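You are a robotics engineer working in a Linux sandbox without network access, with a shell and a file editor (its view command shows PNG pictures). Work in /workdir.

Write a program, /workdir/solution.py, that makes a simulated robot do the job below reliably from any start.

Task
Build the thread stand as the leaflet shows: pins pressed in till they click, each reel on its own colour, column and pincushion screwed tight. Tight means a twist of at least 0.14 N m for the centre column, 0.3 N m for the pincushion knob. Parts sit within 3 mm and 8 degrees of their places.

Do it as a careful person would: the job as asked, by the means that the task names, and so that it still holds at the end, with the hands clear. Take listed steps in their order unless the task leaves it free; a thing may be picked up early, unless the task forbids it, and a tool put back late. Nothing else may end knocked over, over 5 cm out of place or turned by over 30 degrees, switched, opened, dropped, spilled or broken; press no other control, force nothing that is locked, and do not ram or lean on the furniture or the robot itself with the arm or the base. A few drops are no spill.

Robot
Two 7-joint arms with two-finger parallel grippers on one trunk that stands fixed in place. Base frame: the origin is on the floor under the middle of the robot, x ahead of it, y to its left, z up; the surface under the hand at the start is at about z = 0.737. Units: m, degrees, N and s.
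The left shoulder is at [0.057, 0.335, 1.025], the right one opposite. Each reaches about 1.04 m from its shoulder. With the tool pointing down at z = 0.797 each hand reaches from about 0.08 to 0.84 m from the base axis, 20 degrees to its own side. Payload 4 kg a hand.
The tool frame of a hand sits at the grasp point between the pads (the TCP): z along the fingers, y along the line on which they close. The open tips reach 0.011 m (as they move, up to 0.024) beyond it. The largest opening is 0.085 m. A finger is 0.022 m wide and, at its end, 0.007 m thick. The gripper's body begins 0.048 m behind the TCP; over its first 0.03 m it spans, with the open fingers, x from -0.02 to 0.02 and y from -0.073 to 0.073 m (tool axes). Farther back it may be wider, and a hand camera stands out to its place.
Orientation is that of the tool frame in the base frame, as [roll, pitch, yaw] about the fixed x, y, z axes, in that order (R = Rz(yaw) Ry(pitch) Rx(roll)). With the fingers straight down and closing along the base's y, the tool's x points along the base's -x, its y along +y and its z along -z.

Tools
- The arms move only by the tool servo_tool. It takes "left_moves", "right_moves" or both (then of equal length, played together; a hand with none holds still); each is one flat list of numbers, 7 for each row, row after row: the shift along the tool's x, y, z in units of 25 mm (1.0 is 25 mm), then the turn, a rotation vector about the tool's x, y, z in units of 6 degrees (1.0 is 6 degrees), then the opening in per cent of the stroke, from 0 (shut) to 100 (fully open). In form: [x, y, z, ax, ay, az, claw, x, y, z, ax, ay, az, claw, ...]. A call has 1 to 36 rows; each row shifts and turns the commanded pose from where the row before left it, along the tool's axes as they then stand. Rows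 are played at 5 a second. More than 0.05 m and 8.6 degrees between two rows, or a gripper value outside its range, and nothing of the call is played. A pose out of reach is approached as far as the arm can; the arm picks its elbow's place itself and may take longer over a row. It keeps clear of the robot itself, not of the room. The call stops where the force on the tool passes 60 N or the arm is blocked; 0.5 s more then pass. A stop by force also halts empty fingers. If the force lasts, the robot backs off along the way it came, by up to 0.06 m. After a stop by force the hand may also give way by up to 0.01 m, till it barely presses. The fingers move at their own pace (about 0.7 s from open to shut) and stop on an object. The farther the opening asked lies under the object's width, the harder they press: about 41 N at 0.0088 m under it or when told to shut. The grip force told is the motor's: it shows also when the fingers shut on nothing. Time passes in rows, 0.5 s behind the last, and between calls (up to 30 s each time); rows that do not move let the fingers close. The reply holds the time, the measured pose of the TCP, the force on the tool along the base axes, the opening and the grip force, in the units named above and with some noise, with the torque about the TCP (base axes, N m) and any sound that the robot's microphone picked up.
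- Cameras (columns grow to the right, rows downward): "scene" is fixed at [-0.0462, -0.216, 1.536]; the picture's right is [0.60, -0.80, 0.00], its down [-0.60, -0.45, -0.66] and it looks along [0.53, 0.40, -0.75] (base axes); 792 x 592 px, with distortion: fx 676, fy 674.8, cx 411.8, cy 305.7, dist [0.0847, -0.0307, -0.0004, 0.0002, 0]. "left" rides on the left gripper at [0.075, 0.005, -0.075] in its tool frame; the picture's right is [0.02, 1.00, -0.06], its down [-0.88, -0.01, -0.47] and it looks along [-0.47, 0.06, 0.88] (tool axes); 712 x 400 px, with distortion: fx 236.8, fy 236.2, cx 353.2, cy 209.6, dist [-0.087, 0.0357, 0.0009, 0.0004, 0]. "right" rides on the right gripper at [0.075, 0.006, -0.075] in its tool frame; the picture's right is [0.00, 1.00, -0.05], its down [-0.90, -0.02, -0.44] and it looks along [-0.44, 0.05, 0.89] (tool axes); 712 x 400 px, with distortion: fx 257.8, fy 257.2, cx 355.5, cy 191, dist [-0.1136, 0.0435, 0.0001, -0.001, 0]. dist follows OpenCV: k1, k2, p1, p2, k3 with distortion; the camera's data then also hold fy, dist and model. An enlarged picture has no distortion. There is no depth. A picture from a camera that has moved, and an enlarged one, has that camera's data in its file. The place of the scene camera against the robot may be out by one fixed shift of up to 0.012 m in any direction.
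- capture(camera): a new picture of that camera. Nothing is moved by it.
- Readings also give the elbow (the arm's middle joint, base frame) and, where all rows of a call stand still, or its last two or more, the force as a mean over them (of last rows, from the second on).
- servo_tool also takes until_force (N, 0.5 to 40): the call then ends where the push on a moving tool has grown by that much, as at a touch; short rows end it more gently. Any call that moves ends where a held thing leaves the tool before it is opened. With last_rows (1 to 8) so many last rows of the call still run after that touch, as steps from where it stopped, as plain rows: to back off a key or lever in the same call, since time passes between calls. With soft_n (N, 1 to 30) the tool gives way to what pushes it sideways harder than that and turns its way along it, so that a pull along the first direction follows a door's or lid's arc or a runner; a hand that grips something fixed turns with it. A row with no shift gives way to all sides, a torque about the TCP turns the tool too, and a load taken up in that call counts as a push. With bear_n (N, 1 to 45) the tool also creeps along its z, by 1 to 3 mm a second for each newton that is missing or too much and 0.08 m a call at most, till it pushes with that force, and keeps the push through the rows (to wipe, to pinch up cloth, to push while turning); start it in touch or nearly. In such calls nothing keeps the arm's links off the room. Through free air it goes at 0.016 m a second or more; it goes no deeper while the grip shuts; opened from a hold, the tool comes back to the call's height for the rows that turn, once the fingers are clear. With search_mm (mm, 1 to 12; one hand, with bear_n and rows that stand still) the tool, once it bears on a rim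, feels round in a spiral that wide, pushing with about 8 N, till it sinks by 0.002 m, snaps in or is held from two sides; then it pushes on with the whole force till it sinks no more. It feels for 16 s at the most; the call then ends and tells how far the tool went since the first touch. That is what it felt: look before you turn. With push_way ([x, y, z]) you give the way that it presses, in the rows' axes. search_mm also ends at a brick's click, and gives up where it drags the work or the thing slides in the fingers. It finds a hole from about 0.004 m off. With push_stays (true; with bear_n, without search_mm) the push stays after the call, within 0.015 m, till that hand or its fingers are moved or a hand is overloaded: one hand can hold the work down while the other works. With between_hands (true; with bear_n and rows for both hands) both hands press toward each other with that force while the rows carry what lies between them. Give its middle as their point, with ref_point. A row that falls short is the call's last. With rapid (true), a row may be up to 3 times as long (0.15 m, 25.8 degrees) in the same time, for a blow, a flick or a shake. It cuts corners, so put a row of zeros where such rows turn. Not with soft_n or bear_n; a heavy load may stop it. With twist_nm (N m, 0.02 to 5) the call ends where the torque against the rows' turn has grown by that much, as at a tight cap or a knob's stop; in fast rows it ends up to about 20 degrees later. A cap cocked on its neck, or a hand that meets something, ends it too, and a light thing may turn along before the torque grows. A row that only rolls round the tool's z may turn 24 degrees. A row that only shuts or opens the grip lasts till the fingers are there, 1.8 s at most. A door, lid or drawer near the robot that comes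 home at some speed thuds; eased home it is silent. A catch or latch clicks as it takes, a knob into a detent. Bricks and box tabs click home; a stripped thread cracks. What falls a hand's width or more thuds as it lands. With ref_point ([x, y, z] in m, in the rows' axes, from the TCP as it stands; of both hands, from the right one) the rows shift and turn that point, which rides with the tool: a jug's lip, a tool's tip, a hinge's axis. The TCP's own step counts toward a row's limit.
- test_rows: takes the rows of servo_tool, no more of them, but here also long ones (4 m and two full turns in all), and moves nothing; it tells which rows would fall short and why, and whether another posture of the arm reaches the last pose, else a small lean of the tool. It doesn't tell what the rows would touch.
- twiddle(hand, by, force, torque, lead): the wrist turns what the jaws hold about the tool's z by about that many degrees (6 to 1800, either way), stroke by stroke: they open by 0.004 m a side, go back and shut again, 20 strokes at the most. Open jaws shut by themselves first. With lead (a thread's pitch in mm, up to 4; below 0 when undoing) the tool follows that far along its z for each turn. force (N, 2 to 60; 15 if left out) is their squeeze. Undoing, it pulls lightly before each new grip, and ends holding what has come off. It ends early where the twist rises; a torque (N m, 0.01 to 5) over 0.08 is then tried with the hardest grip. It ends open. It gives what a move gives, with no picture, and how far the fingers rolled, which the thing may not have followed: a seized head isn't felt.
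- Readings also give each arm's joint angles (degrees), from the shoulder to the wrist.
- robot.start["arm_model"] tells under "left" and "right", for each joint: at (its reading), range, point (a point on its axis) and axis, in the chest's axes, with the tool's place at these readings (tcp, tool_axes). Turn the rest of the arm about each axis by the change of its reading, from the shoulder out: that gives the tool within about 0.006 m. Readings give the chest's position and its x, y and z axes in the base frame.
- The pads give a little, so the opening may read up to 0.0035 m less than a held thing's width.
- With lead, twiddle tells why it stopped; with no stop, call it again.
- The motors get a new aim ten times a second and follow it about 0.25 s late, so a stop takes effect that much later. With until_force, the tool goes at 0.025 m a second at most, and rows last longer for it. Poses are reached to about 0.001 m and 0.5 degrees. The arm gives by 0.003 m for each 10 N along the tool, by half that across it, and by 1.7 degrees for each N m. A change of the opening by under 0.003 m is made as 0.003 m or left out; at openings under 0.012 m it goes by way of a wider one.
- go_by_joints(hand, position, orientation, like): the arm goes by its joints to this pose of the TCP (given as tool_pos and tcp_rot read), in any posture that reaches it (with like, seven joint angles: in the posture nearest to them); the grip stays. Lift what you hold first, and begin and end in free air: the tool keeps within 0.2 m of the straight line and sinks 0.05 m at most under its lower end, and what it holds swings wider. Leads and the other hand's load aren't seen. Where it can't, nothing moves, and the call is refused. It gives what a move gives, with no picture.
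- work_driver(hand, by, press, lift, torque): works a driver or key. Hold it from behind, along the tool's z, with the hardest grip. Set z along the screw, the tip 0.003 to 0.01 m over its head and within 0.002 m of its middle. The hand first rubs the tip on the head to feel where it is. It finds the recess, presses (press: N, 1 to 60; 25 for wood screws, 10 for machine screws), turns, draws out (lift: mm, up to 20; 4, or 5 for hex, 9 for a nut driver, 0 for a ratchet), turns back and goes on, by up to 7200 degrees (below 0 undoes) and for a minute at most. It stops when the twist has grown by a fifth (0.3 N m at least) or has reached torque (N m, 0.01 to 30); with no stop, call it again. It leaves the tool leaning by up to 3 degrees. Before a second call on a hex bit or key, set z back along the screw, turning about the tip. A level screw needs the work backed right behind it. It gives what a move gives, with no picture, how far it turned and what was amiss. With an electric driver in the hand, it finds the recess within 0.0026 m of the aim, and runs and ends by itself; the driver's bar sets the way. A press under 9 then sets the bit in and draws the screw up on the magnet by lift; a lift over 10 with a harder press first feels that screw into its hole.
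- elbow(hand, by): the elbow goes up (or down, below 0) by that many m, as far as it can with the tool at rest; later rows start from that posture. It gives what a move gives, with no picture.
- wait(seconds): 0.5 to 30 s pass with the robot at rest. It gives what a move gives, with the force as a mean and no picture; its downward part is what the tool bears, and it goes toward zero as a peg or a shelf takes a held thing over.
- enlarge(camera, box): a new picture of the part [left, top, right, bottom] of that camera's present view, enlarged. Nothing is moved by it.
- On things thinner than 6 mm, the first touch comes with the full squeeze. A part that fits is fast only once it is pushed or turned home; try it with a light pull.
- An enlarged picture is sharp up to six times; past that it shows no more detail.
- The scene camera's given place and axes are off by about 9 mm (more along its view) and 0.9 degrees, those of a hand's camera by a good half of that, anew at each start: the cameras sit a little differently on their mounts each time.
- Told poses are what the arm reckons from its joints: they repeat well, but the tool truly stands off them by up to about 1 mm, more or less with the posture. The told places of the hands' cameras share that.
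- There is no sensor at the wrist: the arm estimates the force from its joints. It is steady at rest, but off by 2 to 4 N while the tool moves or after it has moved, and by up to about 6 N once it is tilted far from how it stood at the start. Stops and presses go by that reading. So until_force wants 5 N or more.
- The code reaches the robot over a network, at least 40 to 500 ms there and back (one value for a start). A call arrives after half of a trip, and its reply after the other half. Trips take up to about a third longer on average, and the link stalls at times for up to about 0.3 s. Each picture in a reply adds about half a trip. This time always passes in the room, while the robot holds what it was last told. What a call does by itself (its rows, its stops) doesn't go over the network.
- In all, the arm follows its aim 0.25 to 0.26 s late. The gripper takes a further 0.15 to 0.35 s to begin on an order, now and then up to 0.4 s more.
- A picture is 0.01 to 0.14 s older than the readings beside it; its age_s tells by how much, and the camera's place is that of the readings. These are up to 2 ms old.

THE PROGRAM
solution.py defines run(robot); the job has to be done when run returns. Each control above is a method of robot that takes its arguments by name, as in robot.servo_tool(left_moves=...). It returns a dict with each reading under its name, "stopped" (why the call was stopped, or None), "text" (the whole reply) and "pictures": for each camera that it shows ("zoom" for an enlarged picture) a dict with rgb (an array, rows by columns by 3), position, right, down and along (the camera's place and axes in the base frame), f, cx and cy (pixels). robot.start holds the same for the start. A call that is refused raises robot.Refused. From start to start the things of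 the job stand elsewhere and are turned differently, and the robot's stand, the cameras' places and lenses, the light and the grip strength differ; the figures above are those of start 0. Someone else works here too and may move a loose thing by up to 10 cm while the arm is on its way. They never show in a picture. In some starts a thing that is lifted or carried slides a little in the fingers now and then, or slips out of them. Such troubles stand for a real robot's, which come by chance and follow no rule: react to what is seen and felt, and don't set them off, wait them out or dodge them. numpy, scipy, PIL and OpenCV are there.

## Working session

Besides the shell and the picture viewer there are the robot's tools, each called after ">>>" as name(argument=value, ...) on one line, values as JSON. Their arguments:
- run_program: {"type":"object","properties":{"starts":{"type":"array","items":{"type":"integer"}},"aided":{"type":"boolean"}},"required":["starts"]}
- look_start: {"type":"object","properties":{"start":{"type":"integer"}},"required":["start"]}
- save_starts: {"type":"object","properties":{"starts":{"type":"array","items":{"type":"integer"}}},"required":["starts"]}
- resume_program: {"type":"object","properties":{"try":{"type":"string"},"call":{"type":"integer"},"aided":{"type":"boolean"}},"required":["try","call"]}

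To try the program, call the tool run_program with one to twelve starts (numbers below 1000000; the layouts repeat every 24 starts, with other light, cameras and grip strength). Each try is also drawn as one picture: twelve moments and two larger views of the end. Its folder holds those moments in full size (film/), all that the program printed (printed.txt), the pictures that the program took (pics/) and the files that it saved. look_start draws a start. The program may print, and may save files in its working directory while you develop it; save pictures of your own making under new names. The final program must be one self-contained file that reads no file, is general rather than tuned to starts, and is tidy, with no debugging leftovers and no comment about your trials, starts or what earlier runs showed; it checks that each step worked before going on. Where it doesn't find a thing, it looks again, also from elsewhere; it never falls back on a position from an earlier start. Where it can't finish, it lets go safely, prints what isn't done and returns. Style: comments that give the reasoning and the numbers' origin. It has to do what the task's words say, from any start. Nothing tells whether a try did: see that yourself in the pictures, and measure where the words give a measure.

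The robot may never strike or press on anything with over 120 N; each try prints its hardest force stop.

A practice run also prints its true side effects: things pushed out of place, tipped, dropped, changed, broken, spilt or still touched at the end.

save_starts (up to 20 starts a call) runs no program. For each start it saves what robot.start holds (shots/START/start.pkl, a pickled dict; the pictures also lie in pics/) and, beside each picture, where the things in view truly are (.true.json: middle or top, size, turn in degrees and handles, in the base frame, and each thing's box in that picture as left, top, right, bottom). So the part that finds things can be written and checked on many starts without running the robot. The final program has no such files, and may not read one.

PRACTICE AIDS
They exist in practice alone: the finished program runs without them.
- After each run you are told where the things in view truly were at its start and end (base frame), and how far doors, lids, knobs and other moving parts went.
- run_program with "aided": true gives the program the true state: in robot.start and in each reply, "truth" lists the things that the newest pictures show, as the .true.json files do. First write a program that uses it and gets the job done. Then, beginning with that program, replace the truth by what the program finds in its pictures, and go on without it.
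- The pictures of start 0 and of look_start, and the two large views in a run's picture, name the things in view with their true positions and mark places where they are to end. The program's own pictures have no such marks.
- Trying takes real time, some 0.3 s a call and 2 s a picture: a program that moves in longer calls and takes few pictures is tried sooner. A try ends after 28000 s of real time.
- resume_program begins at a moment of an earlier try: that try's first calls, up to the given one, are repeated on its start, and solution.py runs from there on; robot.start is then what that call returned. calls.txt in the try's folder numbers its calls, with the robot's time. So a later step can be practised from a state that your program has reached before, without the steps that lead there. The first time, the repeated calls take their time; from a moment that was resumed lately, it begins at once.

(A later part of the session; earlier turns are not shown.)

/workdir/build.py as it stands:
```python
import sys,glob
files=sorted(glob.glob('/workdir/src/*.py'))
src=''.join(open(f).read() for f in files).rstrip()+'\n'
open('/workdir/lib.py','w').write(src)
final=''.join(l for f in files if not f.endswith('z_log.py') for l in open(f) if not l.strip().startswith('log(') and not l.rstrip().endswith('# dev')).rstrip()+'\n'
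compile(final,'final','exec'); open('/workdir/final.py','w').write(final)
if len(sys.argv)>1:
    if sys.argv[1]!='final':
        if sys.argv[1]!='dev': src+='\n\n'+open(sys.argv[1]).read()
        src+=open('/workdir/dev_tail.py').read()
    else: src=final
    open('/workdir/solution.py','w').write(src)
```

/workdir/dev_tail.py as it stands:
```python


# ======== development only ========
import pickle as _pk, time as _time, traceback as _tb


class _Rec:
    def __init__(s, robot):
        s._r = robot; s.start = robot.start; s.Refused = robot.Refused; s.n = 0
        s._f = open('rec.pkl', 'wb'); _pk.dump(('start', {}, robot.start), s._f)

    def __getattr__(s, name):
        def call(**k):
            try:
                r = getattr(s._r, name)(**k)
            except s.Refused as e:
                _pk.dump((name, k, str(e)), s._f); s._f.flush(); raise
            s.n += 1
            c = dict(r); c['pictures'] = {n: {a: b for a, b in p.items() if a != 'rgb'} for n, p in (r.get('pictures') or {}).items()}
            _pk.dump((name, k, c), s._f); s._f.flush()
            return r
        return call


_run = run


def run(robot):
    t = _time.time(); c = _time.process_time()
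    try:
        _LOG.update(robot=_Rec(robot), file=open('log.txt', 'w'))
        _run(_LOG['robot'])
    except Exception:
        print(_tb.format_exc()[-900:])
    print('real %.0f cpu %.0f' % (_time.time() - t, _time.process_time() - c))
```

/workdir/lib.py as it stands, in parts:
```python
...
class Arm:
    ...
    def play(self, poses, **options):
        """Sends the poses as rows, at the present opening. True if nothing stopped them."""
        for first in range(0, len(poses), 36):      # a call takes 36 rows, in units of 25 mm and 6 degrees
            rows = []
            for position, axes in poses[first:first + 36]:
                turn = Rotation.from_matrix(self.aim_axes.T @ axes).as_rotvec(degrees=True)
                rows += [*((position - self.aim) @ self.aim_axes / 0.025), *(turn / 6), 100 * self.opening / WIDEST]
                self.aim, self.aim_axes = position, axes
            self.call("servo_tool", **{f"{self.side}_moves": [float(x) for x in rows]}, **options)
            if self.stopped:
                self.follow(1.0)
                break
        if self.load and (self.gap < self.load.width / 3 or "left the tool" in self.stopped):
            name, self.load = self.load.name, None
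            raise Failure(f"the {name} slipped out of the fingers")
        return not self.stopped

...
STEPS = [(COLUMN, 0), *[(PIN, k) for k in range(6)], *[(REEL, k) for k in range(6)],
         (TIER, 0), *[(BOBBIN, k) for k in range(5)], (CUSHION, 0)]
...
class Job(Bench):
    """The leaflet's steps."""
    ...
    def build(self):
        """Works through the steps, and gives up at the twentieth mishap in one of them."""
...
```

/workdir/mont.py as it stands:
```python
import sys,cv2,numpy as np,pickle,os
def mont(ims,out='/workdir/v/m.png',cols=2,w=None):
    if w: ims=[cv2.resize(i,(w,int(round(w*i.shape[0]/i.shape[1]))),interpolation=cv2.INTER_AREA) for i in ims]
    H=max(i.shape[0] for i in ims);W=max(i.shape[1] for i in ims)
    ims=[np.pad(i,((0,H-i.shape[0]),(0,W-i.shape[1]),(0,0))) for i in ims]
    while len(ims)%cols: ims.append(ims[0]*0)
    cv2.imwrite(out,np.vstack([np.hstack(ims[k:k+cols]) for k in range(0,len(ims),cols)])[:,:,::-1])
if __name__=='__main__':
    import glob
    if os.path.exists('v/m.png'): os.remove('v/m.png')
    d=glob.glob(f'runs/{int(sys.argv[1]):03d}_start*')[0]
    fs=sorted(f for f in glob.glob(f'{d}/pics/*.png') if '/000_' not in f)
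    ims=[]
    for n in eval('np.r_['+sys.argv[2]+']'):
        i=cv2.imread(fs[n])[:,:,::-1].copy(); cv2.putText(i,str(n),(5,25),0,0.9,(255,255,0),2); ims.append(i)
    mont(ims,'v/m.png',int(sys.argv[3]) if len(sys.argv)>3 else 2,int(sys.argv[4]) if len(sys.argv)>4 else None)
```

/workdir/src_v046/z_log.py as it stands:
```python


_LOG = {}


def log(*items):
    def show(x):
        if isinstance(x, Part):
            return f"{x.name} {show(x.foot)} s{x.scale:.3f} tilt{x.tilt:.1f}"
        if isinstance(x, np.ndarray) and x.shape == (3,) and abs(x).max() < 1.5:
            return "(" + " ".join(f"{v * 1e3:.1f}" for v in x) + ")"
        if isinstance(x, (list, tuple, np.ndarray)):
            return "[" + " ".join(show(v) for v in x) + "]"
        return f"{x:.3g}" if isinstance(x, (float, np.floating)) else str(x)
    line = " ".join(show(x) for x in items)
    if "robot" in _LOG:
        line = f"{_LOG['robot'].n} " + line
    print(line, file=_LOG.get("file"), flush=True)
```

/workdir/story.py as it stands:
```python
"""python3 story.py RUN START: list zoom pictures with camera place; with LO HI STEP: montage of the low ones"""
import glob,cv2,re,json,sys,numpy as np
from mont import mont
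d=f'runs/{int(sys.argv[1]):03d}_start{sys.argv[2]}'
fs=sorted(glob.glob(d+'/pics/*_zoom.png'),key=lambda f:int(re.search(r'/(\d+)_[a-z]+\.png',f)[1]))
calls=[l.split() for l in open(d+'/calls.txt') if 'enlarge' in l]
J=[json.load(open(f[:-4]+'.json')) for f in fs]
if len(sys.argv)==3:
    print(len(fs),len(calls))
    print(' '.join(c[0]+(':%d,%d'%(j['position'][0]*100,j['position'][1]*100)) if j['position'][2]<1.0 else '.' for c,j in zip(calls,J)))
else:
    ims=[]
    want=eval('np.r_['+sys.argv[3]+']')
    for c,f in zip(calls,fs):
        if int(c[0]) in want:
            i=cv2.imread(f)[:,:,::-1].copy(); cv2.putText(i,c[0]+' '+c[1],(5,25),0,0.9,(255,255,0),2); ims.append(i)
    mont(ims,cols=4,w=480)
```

>>> run_program(starts=[4016,4017,4018,4019,4020,4021,4022,4023,4024,4025])

```text
start 4016: the program ran to its end; ended at 1770 s after 946 calls; force stops 0; side effects: none; picture: runs/047_start4016/film.png
truly, at the start (base frame, m): thread stand base middle [0.59, 0.058, 0.767], turned -111.0 degrees; red cotton reel middle [0.385, 0.186, 0.762], turned -145.0 degrees; orange cotton reel middle [0.459, 0.24, 0.771], turned 40.0 degrees; yellow cotton reel middle [0.654, 0.568, 0.762], turned 98.0 degrees; green cotton reel middle [0.511, 0.294, 0.771], turned 67.0 degrees; blue cotton reel middle [0.611, 0.356, 0.771], turned -75.0 degrees; purple cotton reel middle [0.418, 0.333, 0.762], turned 49.0 degrees; wound bobbin middle [0.418, 0.014, 0.755], turned -169.0 degrees; wound bobbin middle [0.343, -0.251, 0.755], turned 65.0 degrees; wound bobbin middle [0.385, 0.056, 0.755], turned -78.0 degrees; wound bobbin middle [0.343, -0.285, 0.755], turned -113.0 degrees; wound bobbin middle [0.473, -0.011, 0.755], turned 98.0 degrees;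 bobbin tier middle [0.523, -0.275, 0.763], turned -29.0 degrees; spool pin middle [0.698, 0.24, 0.779], turned -38.0 degrees; spool pin middle [0.681, 0.268, 0.779], turned 61.0 degrees; spool pin middle [0.718, 0.313, 0.779], turned 29.0 degrees
truly, at the end (base frame, m): thread stand base middle [0.59, 0.058, 0.767], turned -112.0 degrees; red cotton reel middle [0.535, 0.081, 0.793], turned -156.0 degrees; orange cotton reel middle [0.543, 0.02, 0.793], turned 39.0 degrees; yellow cotton reel middle [0.599, -0.002, 0.793], turned 98.0 degrees; green cotton reel middle [0.646, 0.034, 0.793], turned 65.0 degrees; blue cotton reel middle [0.638, 0.094, 0.793], turned -76.0 degrees; purple cotton reel middle [0.583, 0.118, 0.793], turned 47.0 degrees; wound bobbin middle [0.625, 0.064, 0.866], turned -160.0 degrees; wound bobbin middle [0.609, 0.027, 0.866], turned 77.0 degrees; wound bobbin middle [0.559, 0.07, 0.866], turned -81.0 degrees; wound bobbin middle [0.568, 0.03, 0.866], turned -143.0 degrees; wound bobbin middle [0.594, 0.091, 0.866], turned 103.0 degrees; bobbin tier middle [0.591, 0.057, 0.866], turned -41.0 degrees; spool pin middle [0.646, 0.035, 0.79], turned -40.0 degrees; spool pin middle [0.599, -0.002, 0.79], turned 58.0 degrees; spool pin middle [0.534, 0.081, 0.79], turned -1.0 degrees

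start 4017: the program ran to its end; ended at 2435 s after 1318 calls; force stops 0; side effects: none; picture: runs/047_start4017/film.png
truly, at the start (base frame, m): thread stand base middle [0.391, 0.025, 0.775], turned 164.0 degrees; red cotton reel middle [0.307, 0.422, 0.779], turned 87.0 degrees; orange cotton reel middle [0.448, 0.243, 0.779], turned -156.0 degrees; yellow cotton reel middle [0.294, 0.268, 0.779], turned 149.0 degrees; green cotton reel middle [0.439, 0.4, 0.779], turned -161.0 degrees; blue cotton reel middle [0.408, 0.207, 0.779], turned 14.0 degrees; purple cotton reel middle [0.289, 0.16, 0.779], turned 151.0 degrees; wound bobbin middle [0.287, -0.325, 0.763], turned -179.0 degrees; wound bobbin middle [0.228, -0.02, 0.754], turned 31.0 degrees; wound bobbin middle [0.328, -0.403, 0.763], turned 44.0 degrees; wound bobbin middle [0.25, -0.184, 0.763], turned 149.0 degrees; wound bobbin middle [0.394, -0.124, 0.763], turned 120.0 degrees; bobbin tier middle [0.497, -0.251, 0.771], turned -64.0 degrees; spool pin middle [0.509, 0.214, 0.787], turned 63.0 degrees; spool pin middle [0.528, 0.233, 0.787], turned -135.0 degrees; spool pin middle [0.53, 0.271, 0.787], turned -93.0 degrees
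truly, at the end (base frame, m): thread stand base middle [0.39, 0.025, 0.775], turned 164.0 degrees; red cotton reel middle [0.408, 0.084, 0.802], turned 93.0 degrees; orange cotton reel middle [0.348, 0.069, 0.802], turned -121.0 degrees; yellow cotton reel middle [0.331, 0.01, 0.802], turned 156.0 degrees; green cotton reel middle [0.373, -0.034, 0.802], turned -156.0 degrees; blue cotton reel middle [0.433, -0.019, 0.802], turned 20.0 degrees; purple cotton reel middle [0.45, 0.04, 0.802], turned 157.0 degrees; wound bobbin middle [0.402, -0.007, 0.876], turned -173.0 degrees; wound bobbin middle [0.426, 0.026, 0.876], turned 36.0 degrees; wound bobbin middle [0.401, 0.059, 0.876], turned 50.0 degrees; wound bobbin middle [0.362, 0.004, 0.876], turned 160.0 degrees; wound bobbin middle [0.361, 0.046, 0.876], turned 137.0 degrees; bobbin tier middle [0.39, 0.026, 0.876], turned -53.0 degrees; spool pin middle [0.45, 0.04, 0.799], turned 29.0 degrees; spool pin middle [0.433, -0.019, 0.799], turned -129.0 degrees; spool pin middle [0.348, 0.07, 0.799], turned -108.0 degrees

start 4018: the program ran to its end; ended at 2137 s after 1041 calls; force stops 0; side effects: none; picture: runs/047_start4018/film.png
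truly, at the start (base frame, m): thread stand base middle [0.4, -0.008, 0.773], turned 65.0 degrees; red cotton reel middle [0.294, 0.239, 0.777], turned 92.0 degrees; orange cotton reel middle [0.417, 0.374, 0.777], turned 47.0 degrees; yellow cotton reel middle [0.364, 0.256, 0.777], turned 59.0 degrees; green cotton reel middle [0.304, 0.366, 0.777], turned 55.0 degrees; blue cotton reel middle [0.38, 0.165, 0.777], turned -75.0 degrees; purple cotton reel middle [0.265, 0.342, 0.777], turned -176.0 degrees; wound bobbin middle [0.456, -0.154, 0.761], turned -54.0 degrees; wound bobbin middle [0.306, -0.234, 0.761], turned 119.0 degrees; wound bobbin middle [0.322, -0.527, 0.752], turned -117.0 degrees; wound bobbin middle [0.41, -0.364, 0.761], turned 55.0 degrees; wound bobbin middle [0.316, -0.342, 0.761], turned -157.0 degrees; bobbin tier middle [0.582, -0.281, 0.769], turned -143.0 degrees; spool pin middle [0.512, 0.153, 0.785], turned 124.0 degrees; spool pin middle [0.532, 0.187, 0.785], turned 89.0 degrees; spool pin middle [0.549, 0.219, 0.785], turned -109.0 degrees
truly, at the end (base frame, m): thread stand base middle [0.401, -0.008, 0.773], turned 60.0 degrees; red cotton reel middle [0.455, -0.039, 0.8], turned 90.0 degrees; orange cotton reel middle [0.454, 0.023, 0.8], turned 46.0 degrees; yellow cotton reel middle [0.401, 0.054, 0.8], turned 53.0 degrees; green cotton reel middle [0.348, 0.023, 0.8], turned 0.0 degrees; blue cotton reel middle [0.348, -0.039, 0.8], turned -79.0 degrees; purple cotton reel middle [0.401, -0.07, 0.8], turned 169.0 degrees; wound bobbin middle [0.394, -0.042, 0.875], turned -35.0 degrees; wound bobbin middle [0.428, 0.017, 0.875], turned 124.0 degrees; wound bobbin middle [0.387, 0.025, 0.875], turned -77.0 degrees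; wound bobbin middle [0.366, -0.011, 0.875], turned 106.0 degrees; wound bobbin middle [0.432, -0.025, 0.875], turned -156.0 degrees; bobbin tier middle [0.401, -0.007, 0.875], turned -156.0 degrees; spool pin middle [0.401, 0.054, 0.797], turned 134.0 degrees; spool pin middle [0.347, -0.039, 0.797], turned 79.0 degrees; spool pin middle [0.401, -0.07, 0.797], turned -106.0 degrees

start 4019: the program ran to its end; ended at 2097 s after 1126 calls; force stops 0; side effects: none; picture: runs/047_start4019/film.png
truly, at the start (base frame, m): thread stand base middle [0.401, 0.088, 0.763], turned -22.0 degrees; red cotton reel middle [0.28, 0.248, 0.767], turned -81.0 degrees; orange cotton reel middle [0.288, 0.352, 0.767], turned 25.0 degrees; yellow cotton reel middle [0.47, 0.382, 0.767], turned 164.0 degrees; green cotton reel middle [0.444, 0.446, 0.767], turned -180.0 degrees; blue cotton reel middle [0.275, 0.412, 0.767], turned 49.0 degrees; purple cotton reel middle [0.291, 0.578, 0.758], turned 162.0 degrees; wound bobbin middle [0.333, -0.357, 0.743], turned 138.0 degrees; wound bobbin middle [0.355, -0.074, 0.751], turned 175.0 degrees; wound bobbin middle [0.286, -0.212, 0.751], turned -90.0 degrees; wound bobbin middle [0.248, 0.034, 0.743], turned 32.0 degrees; wound bobbin middle [0.484, -0.29, 0.751], turned -166.0 degrees; bobbin tier middle [0.577, -0.214, 0.759], turned -116.0 degrees; spool pin middle [0.509, 0.298, 0.775], turned 99.0 degrees; spool pin middle [0.525, 0.335, 0.775], turned 32.0 degrees; spool pin middle [0.524, 0.372, 0.775], turned -88.0 degrees
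truly, at the end (base frame, m): thread stand base middle [0.401, 0.088, 0.763], turned -27.0 degrees; red cotton reel middle [0.374, 0.035, 0.789], turned -44.0 degrees; orange cotton reel middle [0.434, 0.038, 0.789], turned -109.0 degrees; yellow cotton reel middle [0.462, 0.092, 0.789], turned -173.0 degrees; green cotton reel middle [0.428, 0.142, 0.789], turned -176.0 degrees; blue cotton reel middle [0.368, 0.138, 0.789], turned 53.0 degrees; purple cotton reel middle [0.341, 0.085, 0.789], turned 114.0 degrees; wound bobbin middle [0.425, 0.063, 0.861], turned 157.0 degrees; wound bobbin middle [0.432, 0.103, 0.861], turned -174.0 degrees; wound bobbin middle [0.385, 0.057, 0.861], turned -90.0 degrees; wound bobbin middle [0.367, 0.093, 0.861], turned 44.0 degrees; wound bobbin middle [0.396, 0.122, 0.861], turned -152.0 degrees; bobbin tier middle [0.401, 0.088, 0.862], turned -171.0 degrees; spool pin middle [0.374, 0.035, 0.786], turned 106.0 degrees; spool pin middle [0.461, 0.092, 0.786], turned 48.0 degrees; spool pin middle [0.428, 0.142, 0.786], turned -82.0 degrees

start 4020: the program ran to its end; ended at 1628 s after 790 calls; force stops 0; side effects: none; picture: runs/047_start4020/film.png
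truly, at the start (base frame, m): thread stand base middle [0.474, -0.074, 0.766], turned -73.0 degrees; red cotton reel middle [0.423, 0.252, 0.77], turned 96.0 degrees; orange cotton reel middle [0.295, 0.032, 0.77], turned -96.0 degrees; yellow cotton reel middle [0.305, 0.178, 0.77], turned 104.0 degrees; green cotton reel middle [0.472, 0.044, 0.77], turned 144.0 degrees; blue cotton reel middle [0.311, 0.135, 0.77], turned 65.0 degrees; purple cotton reel middle [0.437, 0.326, 0.77], turned 116.0 degrees; wound bobbin middle [0.356, -0.082, 0.754], turned 28.0 degrees; wound bobbin middle [0.345, -0.478, 0.754], turned 101.0 degrees; wound bobbin middle [0.313, -0.351, 0.754], turned -177.0 degrees; wound bobbin middle [0.454, -0.252, 0.754], turned 75.0 degrees; wound bobbin middle [0.438, -0.446, 0.754], turned -67.0 degrees; bobbin tier middle [0.588, -0.391, 0.762], turned -18.0 degrees; spool pin middle [0.56, 0.098, 0.779], turned -89.0 degrees; spool pin middle [0.559, 0.137, 0.779], turned -73.0 degrees; spool pin middle [0.531, 0.171, 0.779], turned 173.0 degrees
truly, at the end (base frame, m): thread stand base middle [0.463, -0.074, 0.766], turned -102.0 degrees; red cotton reel middle [0.402, -0.061, 0.794], turned 75.0 degrees; orange cotton reel middle [0.421, -0.121, 0.794], turned -116.0 degrees; yellow cotton reel middle [0.483, -0.133, 0.794], turned 94.0 degrees; green cotton reel middle [0.525, -0.086, 0.794], turned 55.0 degrees; blue cotton reel middle [0.505, -0.027, 0.794], turned 46.0 degrees; purple cotton reel middle [0.443, -0.014, 0.794], turned 81.0 degrees; wound bobbin middle [0.429, -0.063, 0.869], turned -1.0 degrees; wound bobbin middle [0.485, -0.104, 0.869], turned 88.0 degrees; wound bobbin middle [0.442, -0.103, 0.869],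 turned 178.0 degrees; wound bobbin middle [0.464, -0.038, 0.869], turned 32.0 degrees; wound bobbin middle [0.498, -0.064, 0.869], turned -99.0 degrees; bobbin tier middle [0.464, -0.074, 0.87], turned -37.0 degrees; spool pin middle [0.444, -0.014, 0.791], turned -126.0 degrees; spool pin middle [0.505, -0.027, 0.791], turned -92.0 degrees; spool pin middle [0.421, -0.12, 0.791], turned 143.0 degrees

start 4021: the program ran to its end; ended at 1863 s after 963 calls; force stops 0; side effects: none; picture: runs/047_start4021/film.png
truly, at the start (base frame, m): thread stand base middle [0.525, 0.182, 0.767], turned -124.0 degrees; red cotton reel middle [0.396, 0.428, 0.771], turned 120.0 degrees; orange cotton reel middle [0.508, 0.413, 0.771], turned -148.0 degrees; yellow cotton reel middle [0.39, 0.275, 0.771], turned 173.0 degrees; green cotton reel middle [0.573, 0.614, 0.762], turned 34.0 degrees; blue cotton reel middle [0.591, 0.541, 0.771], turned -83.0 degrees; purple cotton reel middle [0.511, 0.552, 0.771], turned -19.0 degrees; wound bobbin middle [0.347, -0.246, 0.755], turned 151.0 degrees; wound bobbin middle [0.397, -0.079, 0.755], turned 176.0 degrees; wound bobbin middle [0.448, 0.028, 0.755], turned 107.0 degrees; wound bobbin middle [0.343, 0.166, 0.755], turned 93.0 degrees; wound bobbin middle [0.342, 0.114, 0.755], turned -159.0 degrees; bobbin tier middle [0.577, -0.188, 0.763], turned 6.0 degrees; spool pin middle [0.632, 0.269, 0.78], turned -90.0 degrees; spool pin middle [0.642, 0.336, 0.78], turned 137.0 degrees; spool pin middle [0.625, 0.382, 0.78], turned -85.0 degrees
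truly, at the end (base frame, m): thread stand base middle [0.526, 0.184, 0.767], turned -132.0 degrees; red cotton reel middle [0.48, 0.225, 0.794], turned 119.0 degrees; orange cotton reel middle [0.466, 0.165, 0.794], turned -160.0 degrees; yellow cotton reel middle [0.512, 0.123, 0.794], turned 173.0 degrees; green cotton reel middle [0.571, 0.142, 0.794], turned 32.0 degrees; blue cotton reel middle [0.585, 0.202, 0.794], turned -87.0 degrees; purple cotton reel middle [0.539, 0.244, 0.794], turned -21.0 degrees; wound bobbin middle [0.54, 0.217, 0.869], turned 138.0 degrees; wound bobbin middle [0.561, 0.181, 0.869], turned -170.0 degrees; wound bobbin middle [0.533, 0.149, 0.869], turned 121.0 degrees; wound bobbin middle [0.499, 0.208, 0.869], turned 102.0 degrees; wound bobbin middle [0.495, 0.165, 0.869], turned -146.0 degrees; bobbin tier middle [0.526, 0.184, 0.869], turned 13.0 degrees; spool pin middle [0.466, 0.165, 0.791], turned -90.0 degrees; spool pin middle [0.512, 0.123, 0.791], turned 135.0 degrees; spool pin middle [0.48, 0.226, 0.791], turned -86.0 degrees

start 4022: the program ran to its end; ended at 1792 s after 920 calls; force stops 0; side effects: none; picture: runs/047_start4022/film.png
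truly, at the start (base frame, m): thread stand base middle [0.432, -0.002, 0.76], turned -66.0 degrees; red cotton reel middle [0.422, 0.371, 0.764], turned 81.0 degrees; orange cotton reel middle [0.289, 0.252, 0.764], turned -102.0 degrees; yellow cotton reel middle [0.368, 0.308, 0.764], turned -55.0 degrees; green cotton reel middle [0.31, 0.016, 0.764], turned -75.0 degrees; blue cotton reel middle [0.328, 0.365, 0.764], turned 51.0 degrees; purple cotton reel middle [0.274, 0.115, 0.764], turned -147.0 degrees; wound bobbin middle [0.384, -0.405, 0.748], turned 84.0 degrees; wound bobbin middle [0.312, -0.112, 0.748], turned -126.0 degrees; wound bobbin middle [0.273, -0.107, 0.748], turned 22.0 degrees; wound bobbin middle [0.422, -0.457, 0.748], turned 154.0 degrees; wound bobbin middle [0.35, -0.313, 0.748], turned -98.0 degrees; bobbin tier middle [0.523, -0.353, 0.756], turned -68.0 degrees; spool pin middle [0.538, 0.15, 0.773], turned 115.0 degrees; spool pin middle [0.539, 0.189, 0.773], turned -92.0 degrees; spool pin middle [0.54, 0.227, 0.773], turned -23.0 degrees
truly, at the end (base frame, m): thread stand base middle [0.432, -0.002, 0.76], turned -66.0 degrees; red cotton reel middle [0.377, -0.027, 0.787], turned 76.0 degrees; orange cotton reel middle [0.426, -0.063, 0.787], turned -89.0 degrees; yellow cotton reel middle [0.481, -0.038, 0.787], turned -50.0 degrees; green cotton reel middle [0.489, 0.023, 0.787], turned -70.0 degrees; blue cotton reel middle [0.438, 0.059, 0.787], turned 55.0 degrees; purple cotton reel middle [0.383, 0.034, 0.787], turned -152.0 degrees; wound bobbin middle [0.466, -0.009, 0.861], turned 93.0 degrees; wound bobbin middle [0.41, 0.025, 0.861], turned -125.0 degrees; wound bobbin middle [0.4, -0.015, 0.861],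 turned 33.0 degrees; wound bobbin middle [0.451, 0.028, 0.861], turned 163.0 degrees; wound bobbin middle [0.436, -0.036, 0.861], turned -85.0 degrees; bobbin tier middle [0.432, -0.002, 0.861], turned -67.0 degrees; spool pin middle [0.383, 0.034, 0.784], turned 94.0 degrees; spool pin middle [0.439, 0.059, 0.784], turned -80.0 degrees; spool pin middle [0.488, 0.023, 0.784], turned -21.0 degrees

start 4023: the program ran to its end; ended at 4037 s after 2401 calls; force stops 0; side effects: none; picture: runs/047_start4023/film.png
truly, at the start (base frame, m): thread stand base middle [0.532, 0.171, 0.757], turned -92.0 degrees; red cotton reel middle [0.523, 0.565, 0.76], turned 89.0 degrees; orange cotton reel middle [0.508, 0.635, 0.752], turned -154.0 degrees; yellow cotton reel middle [0.374, 0.436, 0.76], turned -4.0 degrees; green cotton reel middle [0.517, 0.32, 0.76], turned -146.0 degrees; blue cotton reel middle [0.408, 0.531, 0.76], turned 23.0 degrees; purple cotton reel middle [0.373, 0.359, 0.76], turned -86.0 degrees; wound bobbin middle [0.473, -0.234, 0.745], turned 33.0 degrees; wound bobbin middle [0.326, 0.12, 0.745], turned 109.0 degrees; wound bobbin middle [0.291, 0.071, 0.74], turned -107.0 degrees; wound bobbin middle [0.347, 0.285, 0.745], turned -52.0 degrees; wound bobbin middle [0.269, -0.083, 0.74], turned 77.0 degrees; bobbin tier middle [0.615, -0.202, 0.753], turned 92.0 degrees; spool pin middle [0.613, 0.328, 0.769], turned 96.0 degrees; spool pin middle [0.619, 0.366, 0.769], turned -94.0 degrees; spool pin middle [0.624, 0.404, 0.769], turned 33.0 degrees
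truly, at the end (base frame, m): thread stand base middle [0.532, 0.17, 0.757], turned -100.0 degrees; red cotton reel middle [0.523, 0.565, 0.76], turned 89.0 degrees; orange cotton reel middle [0.508, 0.635, 0.752], turned -154.0 degrees; yellow cotton reel middle [0.374, 0.436, 0.76], turned -4.0 degrees; green cotton reel middle [0.518, 0.32, 0.76], turned -146.0 degrees; blue cotton reel middle [0.408, 0.531, 0.76], turned 23.0 degrees; purple cotton reel middle [0.373, 0.359, 0.76], turned -86.0 degrees; wound bobbin middle [0.473, -0.234, 0.745], turned 33.0 degrees; wound bobbin middle [0.326, 0.12, 0.745], turned 109.0 degrees; wound bobbin middle [0.291, 0.071, 0.74], turned -107.0 degrees; wound bobbin middle [0.348, 0.285, 0.745], turned -52.0 degrees; wound bobbin middle [0.269, -0.083, 0.74], turned 77.0 degrees; bobbin tier middle [0.615, -0.202, 0.753], turned 92.0 degrees; spool pin middle [0.614, 0.327, 0.769], turned 97.0 degrees; spool pin middle [0.493, 0.123, 0.781], turned -89.0 degrees; spool pin middle [0.472, 0.181, 0.781], turned -19.0 degrees
Not finished: the pin is not where it was. Still to be fitted: 1 x pin, 6 x reel, 1 x tier, 5 x bobbin, 1 x pincushion.

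start 4024: the program ran to its end; ended at 2209 s after 1176 calls; force stops 0; side effects: none; picture: runs/047_start4024/film.png
truly, at the start (base frame, m): thread stand base middle [0.577, 0.198, 0.771], turned -90.0 degrees; red cotton reel middle [0.617, 0.569, 0.775], turned 155.0 degrees; orange cotton reel middle [0.441, 0.382, 0.775], turned 45.0 degrees; yellow cotton reel middle [0.509, 0.582, 0.775], turned 173.0 degrees; green cotton reel middle [0.441, 0.177, 0.775], turned -163.0 degrees; blue cotton reel middle [0.466, 0.253, 0.775], turned 2.0 degrees; purple cotton reel middle [0.449, 0.461, 0.775], turned -114.0 degrees; wound bobbin middle [0.54, 0.042, 0.76], turned -140.0 degrees; wound bobbin middle [0.438, 0.001, 0.76], turned -115.0 degrees; wound bobbin middle [0.451, -0.278, 0.751], turned -50.0 degrees; wound bobbin middle [0.452, 0.3, 0.76], turned 167.0 degrees; wound bobbin middle [0.378, 0.219, 0.76], turned 16.0 degrees; bobbin tier middle [0.588, -0.205, 0.768], turned -93.0 degrees; spool pin middle [0.661, 0.375, 0.784], turned 87.0 degrees; spool pin middle [0.669, 0.409, 0.784], turned -31.0 degrees; spool pin middle [0.669, 0.447, 0.784], turned -49.0 degrees
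truly, at the end (base frame, m): thread stand base middle [0.576, 0.199, 0.771], turned -103.0 degrees; red cotton reel middle [0.516, 0.212, 0.799], turned 13.0 degrees; orange cotton reel middle [0.534, 0.153, 0.799], turned 46.0 degrees; yellow cotton reel middle [0.595, 0.14, 0.799], turned 174.0 degrees; green cotton reel middle [0.637, 0.185, 0.799], turned -162.0 degrees; blue cotton reel middle [0.619, 0.245, 0.799], turned 50.0 degrees; purple cotton reel middle [0.557, 0.258, 0.799], turned -113.0 degrees; wound bobbin middle [0.609, 0.213, 0.873], turned -122.0 degrees; wound bobbin middle [0.6, 0.172, 0.873], turned -104.0 degrees; wound bobbin middle [0.573, 0.235, 0.873], turned -69.0 degrees; wound bobbin middle [0.558, 0.169, 0.873], turned -172.0 degrees; wound bobbin middle [0.541, 0.207, 0.873], turned 23.0 degrees; bobbin tier middle [0.576, 0.199, 0.874], turned -102.0 degrees; spool pin middle [0.516, 0.212, 0.796], turned 43.0 degrees; spool pin middle [0.534, 0.153, 0.796], turned -31.0 degrees; spool pin middle [0.595, 0.14, 0.796], turned -51.0 degrees

start 4025: the program ran to its end; ended at 2155 s after 1030 calls; force stops 1, the hardest at 60 N; side effects: none; picture: runs/047_start4025/film.png
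truly, at the start (base frame, m): thread stand base middle [0.485, 0.149, 0.766], turned -5.0 degrees; red cotton reel middle [0.368, 0.026, 0.77], turned 148.0 degrees; orange cotton reel middle [0.308, 0.16, 0.77], turned -15.0 degrees; yellow cotton reel middle [0.299, 0.04, 0.77], turned 91.0 degrees; green cotton reel middle [0.46, 0.543, 0.762], turned -136.0 degrees; blue cotton reel middle [0.435, 0.334, 0.77], turned -124.0 degrees; purple cotton reel middle [0.308, 0.402, 0.77], turned 112.0 degrees; wound bobbin middle [0.361, -0.122, 0.754], turned 145.0 degrees; wound bobbin middle [0.403, -0.326, 0.754], turned 59.0 degrees; wound bobbin middle [0.433, -0.066, 0.754], turned -143.0 degrees; wound bobbin middle [0.424, -0.169, 0.754], turned -150.0 degrees; wound bobbin middle [0.309, -0.199, 0.754], turned 59.0 degrees; bobbin tier middle [0.58, -0.195, 0.762], turned -31.0 degrees; spool pin middle [0.523, 0.254, 0.779], turned -150.0 degrees; spool pin middle [0.536, 0.306, 0.779], turned -69.0 degrees; spool pin middle [0.533, 0.345, 0.779], turned -86.0 degrees
truly, at the end (base frame, m): thread stand base middle [0.485, 0.149, 0.766], turned -5.0 degrees; red cotton reel middle [0.478, 0.087, 0.794], turned 158.0 degrees; orange cotton reel middle [0.536, 0.113, 0.794], turned -10.0 degrees; yellow cotton reel middle [0.542, 0.175, 0.794], turned 96.0 degrees; green cotton reel middle [0.491, 0.212, 0.794], turned -71.0 degrees; blue cotton reel middle [0.433, 0.186, 0.794], turned -124.0 degrees; purple cotton reel middle [0.428, 0.123, 0.794], turned 97.0 degrees; wound bobbin middle [0.509, 0.176, 0.869], turned 154.0 degrees; wound bobbin middle [0.481, 0.114, 0.869], turned 62.0 degrees; wound bobbin middle [0.468, 0.181, 0.869], turned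 -118.0 degrees; wound bobbin middle [0.45, 0.142, 0.869], turned -136.0 degrees; wound bobbin middle [0.518, 0.135, 0.869], turned 67.0 degrees; bobbin tier middle [0.485, 0.15, 0.869], turned -7.0 degrees; spool pin middle [0.536, 0.113, 0.791], turned -142.0 degrees; spool pin middle [0.434, 0.185, 0.791], turned -64.0 degrees; spool pin middle [0.491, 0.212, 0.791], turned -80.0 degrees
```

```bash
cd /workdir && cp final.py final_047.py && export OMP_NUM_THREADS=1 && python3 story.py 47 4023 | sed 's/\(\. \)\{3,\}/... /g' | cut -c1-3000
```

```text
637 637
... 89:56,-4 92:61,1 96:63,-3 104:63,-3 108:60,15 109:60,15 ... 145:58,40 149:61,33 152:56,34 160:56,34 168:35,19 169:35,19 178:38,19 183:57,32 186:61,25 189:56,26 ... 282:57,32 285:61,25 288:56,25 ... 376:58,36 379:61,29 382:56,29 390:56,29 395:44,5 396:44,5 406:44,5 411:60,45 414:67,45 417:65,41 425:65,41 429:58,3 430:58,3 439:58,3 444:64,41 447:69,47 450:71,43 458:71,43 462:67,14 463:67,14 473:67,15 478:65,53 481:62,59 484:67,59 492:67,59 496:62,28 497:62,28 507:62,28 516:56,-32 520:62,-36 524:58,-39 ... 618:62,-39 623:56,-35 628:60,-33 ... 728:56,-33 732:62,-37 736:58,-39 ... 829:56,-33 833:62,-37 837:58,-39 ... 925:56,-33 929:62,-37 933:58,-39 ... 1037:27,0 1042:33,-4 1047:29,-7 ... 1131:30,-15 1135:23,-12 1139:27,-9 ... 1228:27,0 1233:34,-3 1237:29,-6 ... 1331:27,0 1336:34,-4 1341:29,-6 ... 1422:34,-31 1426:39,-25 1430:40,-29 ... 1513:60,54 1518:55,49 1522:53,54 ... 1608:56,-33 1612:63,-37 1616:58,-40 ... 1710:61,-27 1714:53,-25 1718:57,-22 ... 1800:57,-34 1804:64,-37 1808:60,-40 ... 1892:43,65 1896:36,67 1900:39,70 ... 1994:34,22 1999:27,25 2004:31,28 ... 2087:55,-32 2091:62,-36 2095:57,-38 ... 2189:60,54 2194:55,48 2198:53,53 ... 2288:52,-23 2292:47,-29 2296:45,-24 ... 2387:32,10 2391:25,13 2395:29,16
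```

```bash
cd /workdir && export OMP_NUM_THREADS=1 && python3 story.py 47 4023 "[145,149,152,160,183,186,189,282,285,288,376,379]"
```

```text
(no output)
```

View /workdir/v/m.png

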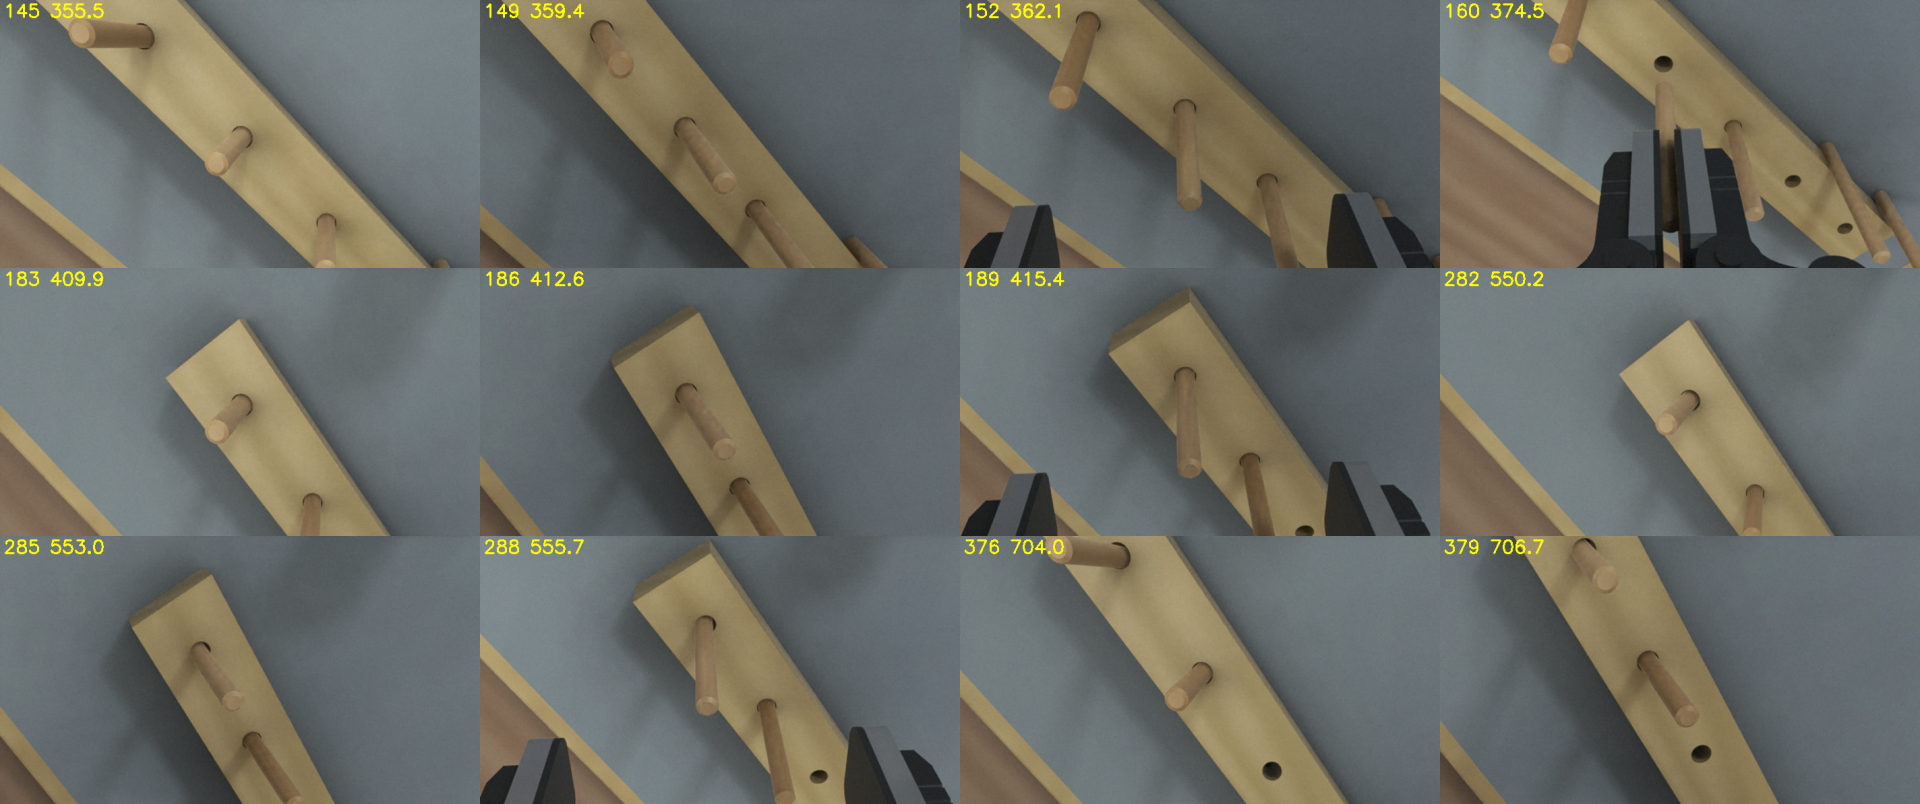

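```bash
cd /workdir && cat > e42.py <<'E'
def run(robot):
    job=Job(robot); job.to_do=STEPS[:3]
    rec=job.recover
    def stop(*a):
        if robot.n>250: raise RuntimeError('enough')
        rec(*a)
    job.recover=stop
    try: job.build()
    except Exception as e: print(repr(e))
    robot.wait(seconds=0.5)
E
python3 build.py e42.py
```

```text
(no output)
```

>>> run_program(starts=[4023], aided=true)

```text
start 4023: the program ran to its end; ended at 471 s after 209 calls; force stops 0; side effects: none; picture: runs/048_start4023/film.png
truly, at the start (base frame, m): thread stand base middle [0.532, 0.171, 0.757], turned -92.0 degrees; red cotton reel middle [0.523, 0.565, 0.76], turned 89.0 degrees; orange cotton reel middle [0.508, 0.635, 0.752], turned -154.0 degrees; yellow cotton reel middle [0.374, 0.436, 0.76], turned -4.0 degrees; green cotton reel middle [0.517, 0.32, 0.76], turned -146.0 degrees; blue cotton reel middle [0.408, 0.531, 0.76], turned 23.0 degrees; purple cotton reel middle [0.373, 0.359, 0.76], turned -86.0 degrees; wound bobbin middle [0.473, -0.234, 0.745], turned 33.0 degrees; wound bobbin middle [0.326, 0.12, 0.745], turned 109.0 degrees; wound bobbin middle [0.291, 0.071, 0.74], turned -107.0 degrees; wound bobbin middle [0.347, 0.285, 0.745], turned -52.0 degrees; wound bobbin middle [0.269, -0.083, 0.74], turned 77.0 degrees; bobbin tier middle [0.615, -0.202, 0.753], turned 92.0 degrees; spool pin middle [0.613, 0.328, 0.769], turned 96.0 degrees; spool pin middle [0.619, 0.366, 0.769], turned -94.0 degrees; spool pin middle [0.624, 0.404, 0.769], turned 33.0 degrees
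truly, at the end (base frame, m): thread stand base middle [0.53, 0.174, 0.757], turned -101.0 degrees; red cotton reel middle [0.523, 0.565, 0.76], turned 89.0 degrees; orange cotton reel middle [0.508, 0.635, 0.752], turned -154.0 degrees; yellow cotton reel middle [0.374, 0.436, 0.76], turned -4.0 degrees; green cotton reel middle [0.518, 0.32, 0.76], turned -146.0 degrees; blue cotton reel middle [0.408, 0.531, 0.76], turned 23.0 degrees; purple cotton reel middle [0.373, 0.359, 0.76], turned -86.0 degrees; wound bobbin middle [0.473, -0.234, 0.745], turned 33.0 degrees; wound bobbin middle [0.326, 0.12, 0.745], turned 109.0 degrees; wound bobbin middle [0.291, 0.071, 0.74], turned -107.0 degrees; wound bobbin middle [0.348, 0.285, 0.745], turned -52.0 degrees; wound bobbin middle [0.269, -0.083, 0.74], turned 77.0 degrees; bobbin tier middle [0.615, -0.202, 0.753], turned 92.0 degrees; spool pin middle [0.49, 0.127, 0.781], turned 96.0 degrees; spool pin middle [0.619, 0.366, 0.769], turned -94.0 degrees; spool pin middle [0.469, 0.186, 0.781], turned -11.0 degrees
AttributeError("'NoneType' object has no attribute 'turn'")
real 736 cpu 58
```

```bash
cd /workdir && grep -v 'collect [rbtc]\|collect pinc\|twiddle' runs/048_start4023/log.txt | cut -c1-170; python3 story.py 47 4020 | sed 's/\(\. \)\{3,\}/... /g' | tail -c 500; tail -50 runs/047_start4020/calls.txt | tr '\n' ';' | sed 's/servo_tool/s/g'
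```

```text
82 base base (532.2 171.7 739.3) s0.960 tilt0.0 178 0.743 [355 19.6 43.4 118 219 262]
82 collect pin (622.7 528.9 738.7) s0.960 tilt0.5 1.44
82 collect pin (619.2 366.1 738.2) s0.960 tilt0.8 1.41
82 collect pin (629.8 442.2 738.5) s0.960 tilt0.8 1.33
82 collect pin (613.7 328.1 738.1) s0.960 tilt0.5 1.27
82 collect pin (624.5 403.9 738.4) s0.960 tilt0.8 1.21
82 collect pin (618.8 488.8 738.3) s0.960 tilt0.8 1.19
82 STEP column 0
96 inspect column (551.6 -9.1 737.6) s0.965 tilt0.0 0.658 (-0.4 -0.4 -2.1) [0.652 0.643 0.677]
96 pick left -16.8 340 0 0
102   gap 0.000187 (-0.3 -0.6 0.9) 
104   load (-0.2 -0.8 -0.0) [0.669 0.657] (-0.0 -0.8 -0.6) -0.25
108   load (-0.4 -0.5 0.0) [0.487 0.486] (-0.0 -0.5 -0.4) -0.00049
109   sight (0.2 -0.3 0.0) -0.0424 0.863
113   down (-0.2 0.4 3.1) stopped in row 10 (l 
121   tighten [0.35 0.85] 0.68 (0.3 -0.2 -5.2) 
134 base base (532.3 172.0 739.3) s0.960 tilt0.0 171 0.743 [353 19.3 46.7 129 215 254]
134   seated (-0.1 0.2 -1.4) 0 0.459
134 STEP pin 0
148 inspect pin (624.0 404.1 738.3) s0.960 tilt0.0 0.476 (-0.5 0.2 -0.1) [0.474 0.522 0.433]
148 pick left -16.2 220 0 0
154   gap -0.000261 (0.3 -0.3 -0.0) 
156   load (-0.2 0.2 0.0) [0.428 0.428] (0.0 0.2 -0.1) 0.104
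163   load (-0.4 0.3 0.0) [0.607 0.585] (0.0 0.3 -0.3) 0.325
164   sight (-0.6 0.1 0.0) 0.0244 0.829
168   down (0.7 -0.2 5.2) stopped in row 9 (le 
169   press (-0.2 0.2 42.1)  snap
173   sight (-0.0 0.1 0.0) -0.0307 0.788
173   seated (-0.0 -0.1 -0.8) 0 0.734
173 STEP pin 1
184 inspect pin (613.4 327.9 738.4) s0.958 tilt0.0 0.47 (-0.2 -0.3 0.3) [0.505 0.409 0.464]
184 pick left -16.9 230 0 0
190   gap -0.000248 (0.1 -0.6 0.7) 
192   load (0.1 -0.3 0.0) [0.596 0.588] (0.0 -0.2 0.4) 0.517
196   load (-0.1 -0.1 0.0) [0.678 0.678] (0.0 -0.1 0.1) 0.383
197   sight (0.1 -0.5 0.0) 0.0383 0.827
201   down (0.3 0.2 11.8) stopped in row 5 (le 
202   feel (0.2 0.1 8.9)  
203   caught
204   press (-2.9 2.7 48.5)  snap
208   sight (-2.6 1.7 0.0) -1.99 0.79
208   seated (0.6 -0.6 -1.5) 0 0.547
467:60,-4 468:60,-4 475:61,-4 480:34,14 483:28,20 486:33,21 494:33,21 497:51,5 498:51,5 505:52,6 511:44,36 514:36,33 517:38,38 525:38,38 528:40,3 529:40,3 536:39,4 544:61,-39 547:59,-32 550:64,-33 558:64,-33 ... 576:33,-5 580:31,-13 584:27,-9 592:27,-10 ... 611:28,-36 615:34,-40 619:30,-42 627:30,-43 ... 643:34,-50 647:41,-46 651:41,-51 659:41,-51 ... 674:47,-45 677:44,-37 680:49,-38 687:49,-39 ... 703:47,-22 706:39,-22 709:42,-17 717:42,-17 ... 733:34,-29 736:33,-21 739:38,-23 747:38,-23 ... .
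741 1268.0 s s;742 1269.0 s s;743 1272.2 s s;744 1273.6 s s;745 1275.7 s s;746 1277.5 s s;747 1277.6 s enlarge;748 1280.2 s s;749 1282.6 s s;750 1282.7 s enlarge;751 1283.0 s enlarge;752 1285.3 s s;753 1288.6 s s;754 1289.8 s s;755 1291.2 s s;756 1292.6 s s;757 1293.8 s s;758 1295.7 s s;759 1346.9 s twiddle;760 1348.2 s s;761 1410.0 s twiddle;762 1411.8 s s;763 1479.6 s twiddle;764 1480.8 s s;765 1542.8 s twiddle;766 1544.0 s s;767 1582.3 s twiddle;768 1584.3 s s;769 1586.5 s s;770 1587.7 s s;771 1589.1 s s;772 1590.3 s s;773 1591.7 s s;774 1593.7 s s;775 1595.0 s s;776 1597.4 s s;777 1599.8 s s;778 1600.7 s elbow;779 1600.8 s enlarge;780 1603.4 s s;781 1605.8 s s;782 1605.9 s enlarge;783 1608.5 s s;784 1610.9 s s;785 1612.4 s elbow;786 1612.5 s enlarge;787 1621.8 s s;788 1624.0 s s;789 1626.2 s s;790 1628.5 s s;
```

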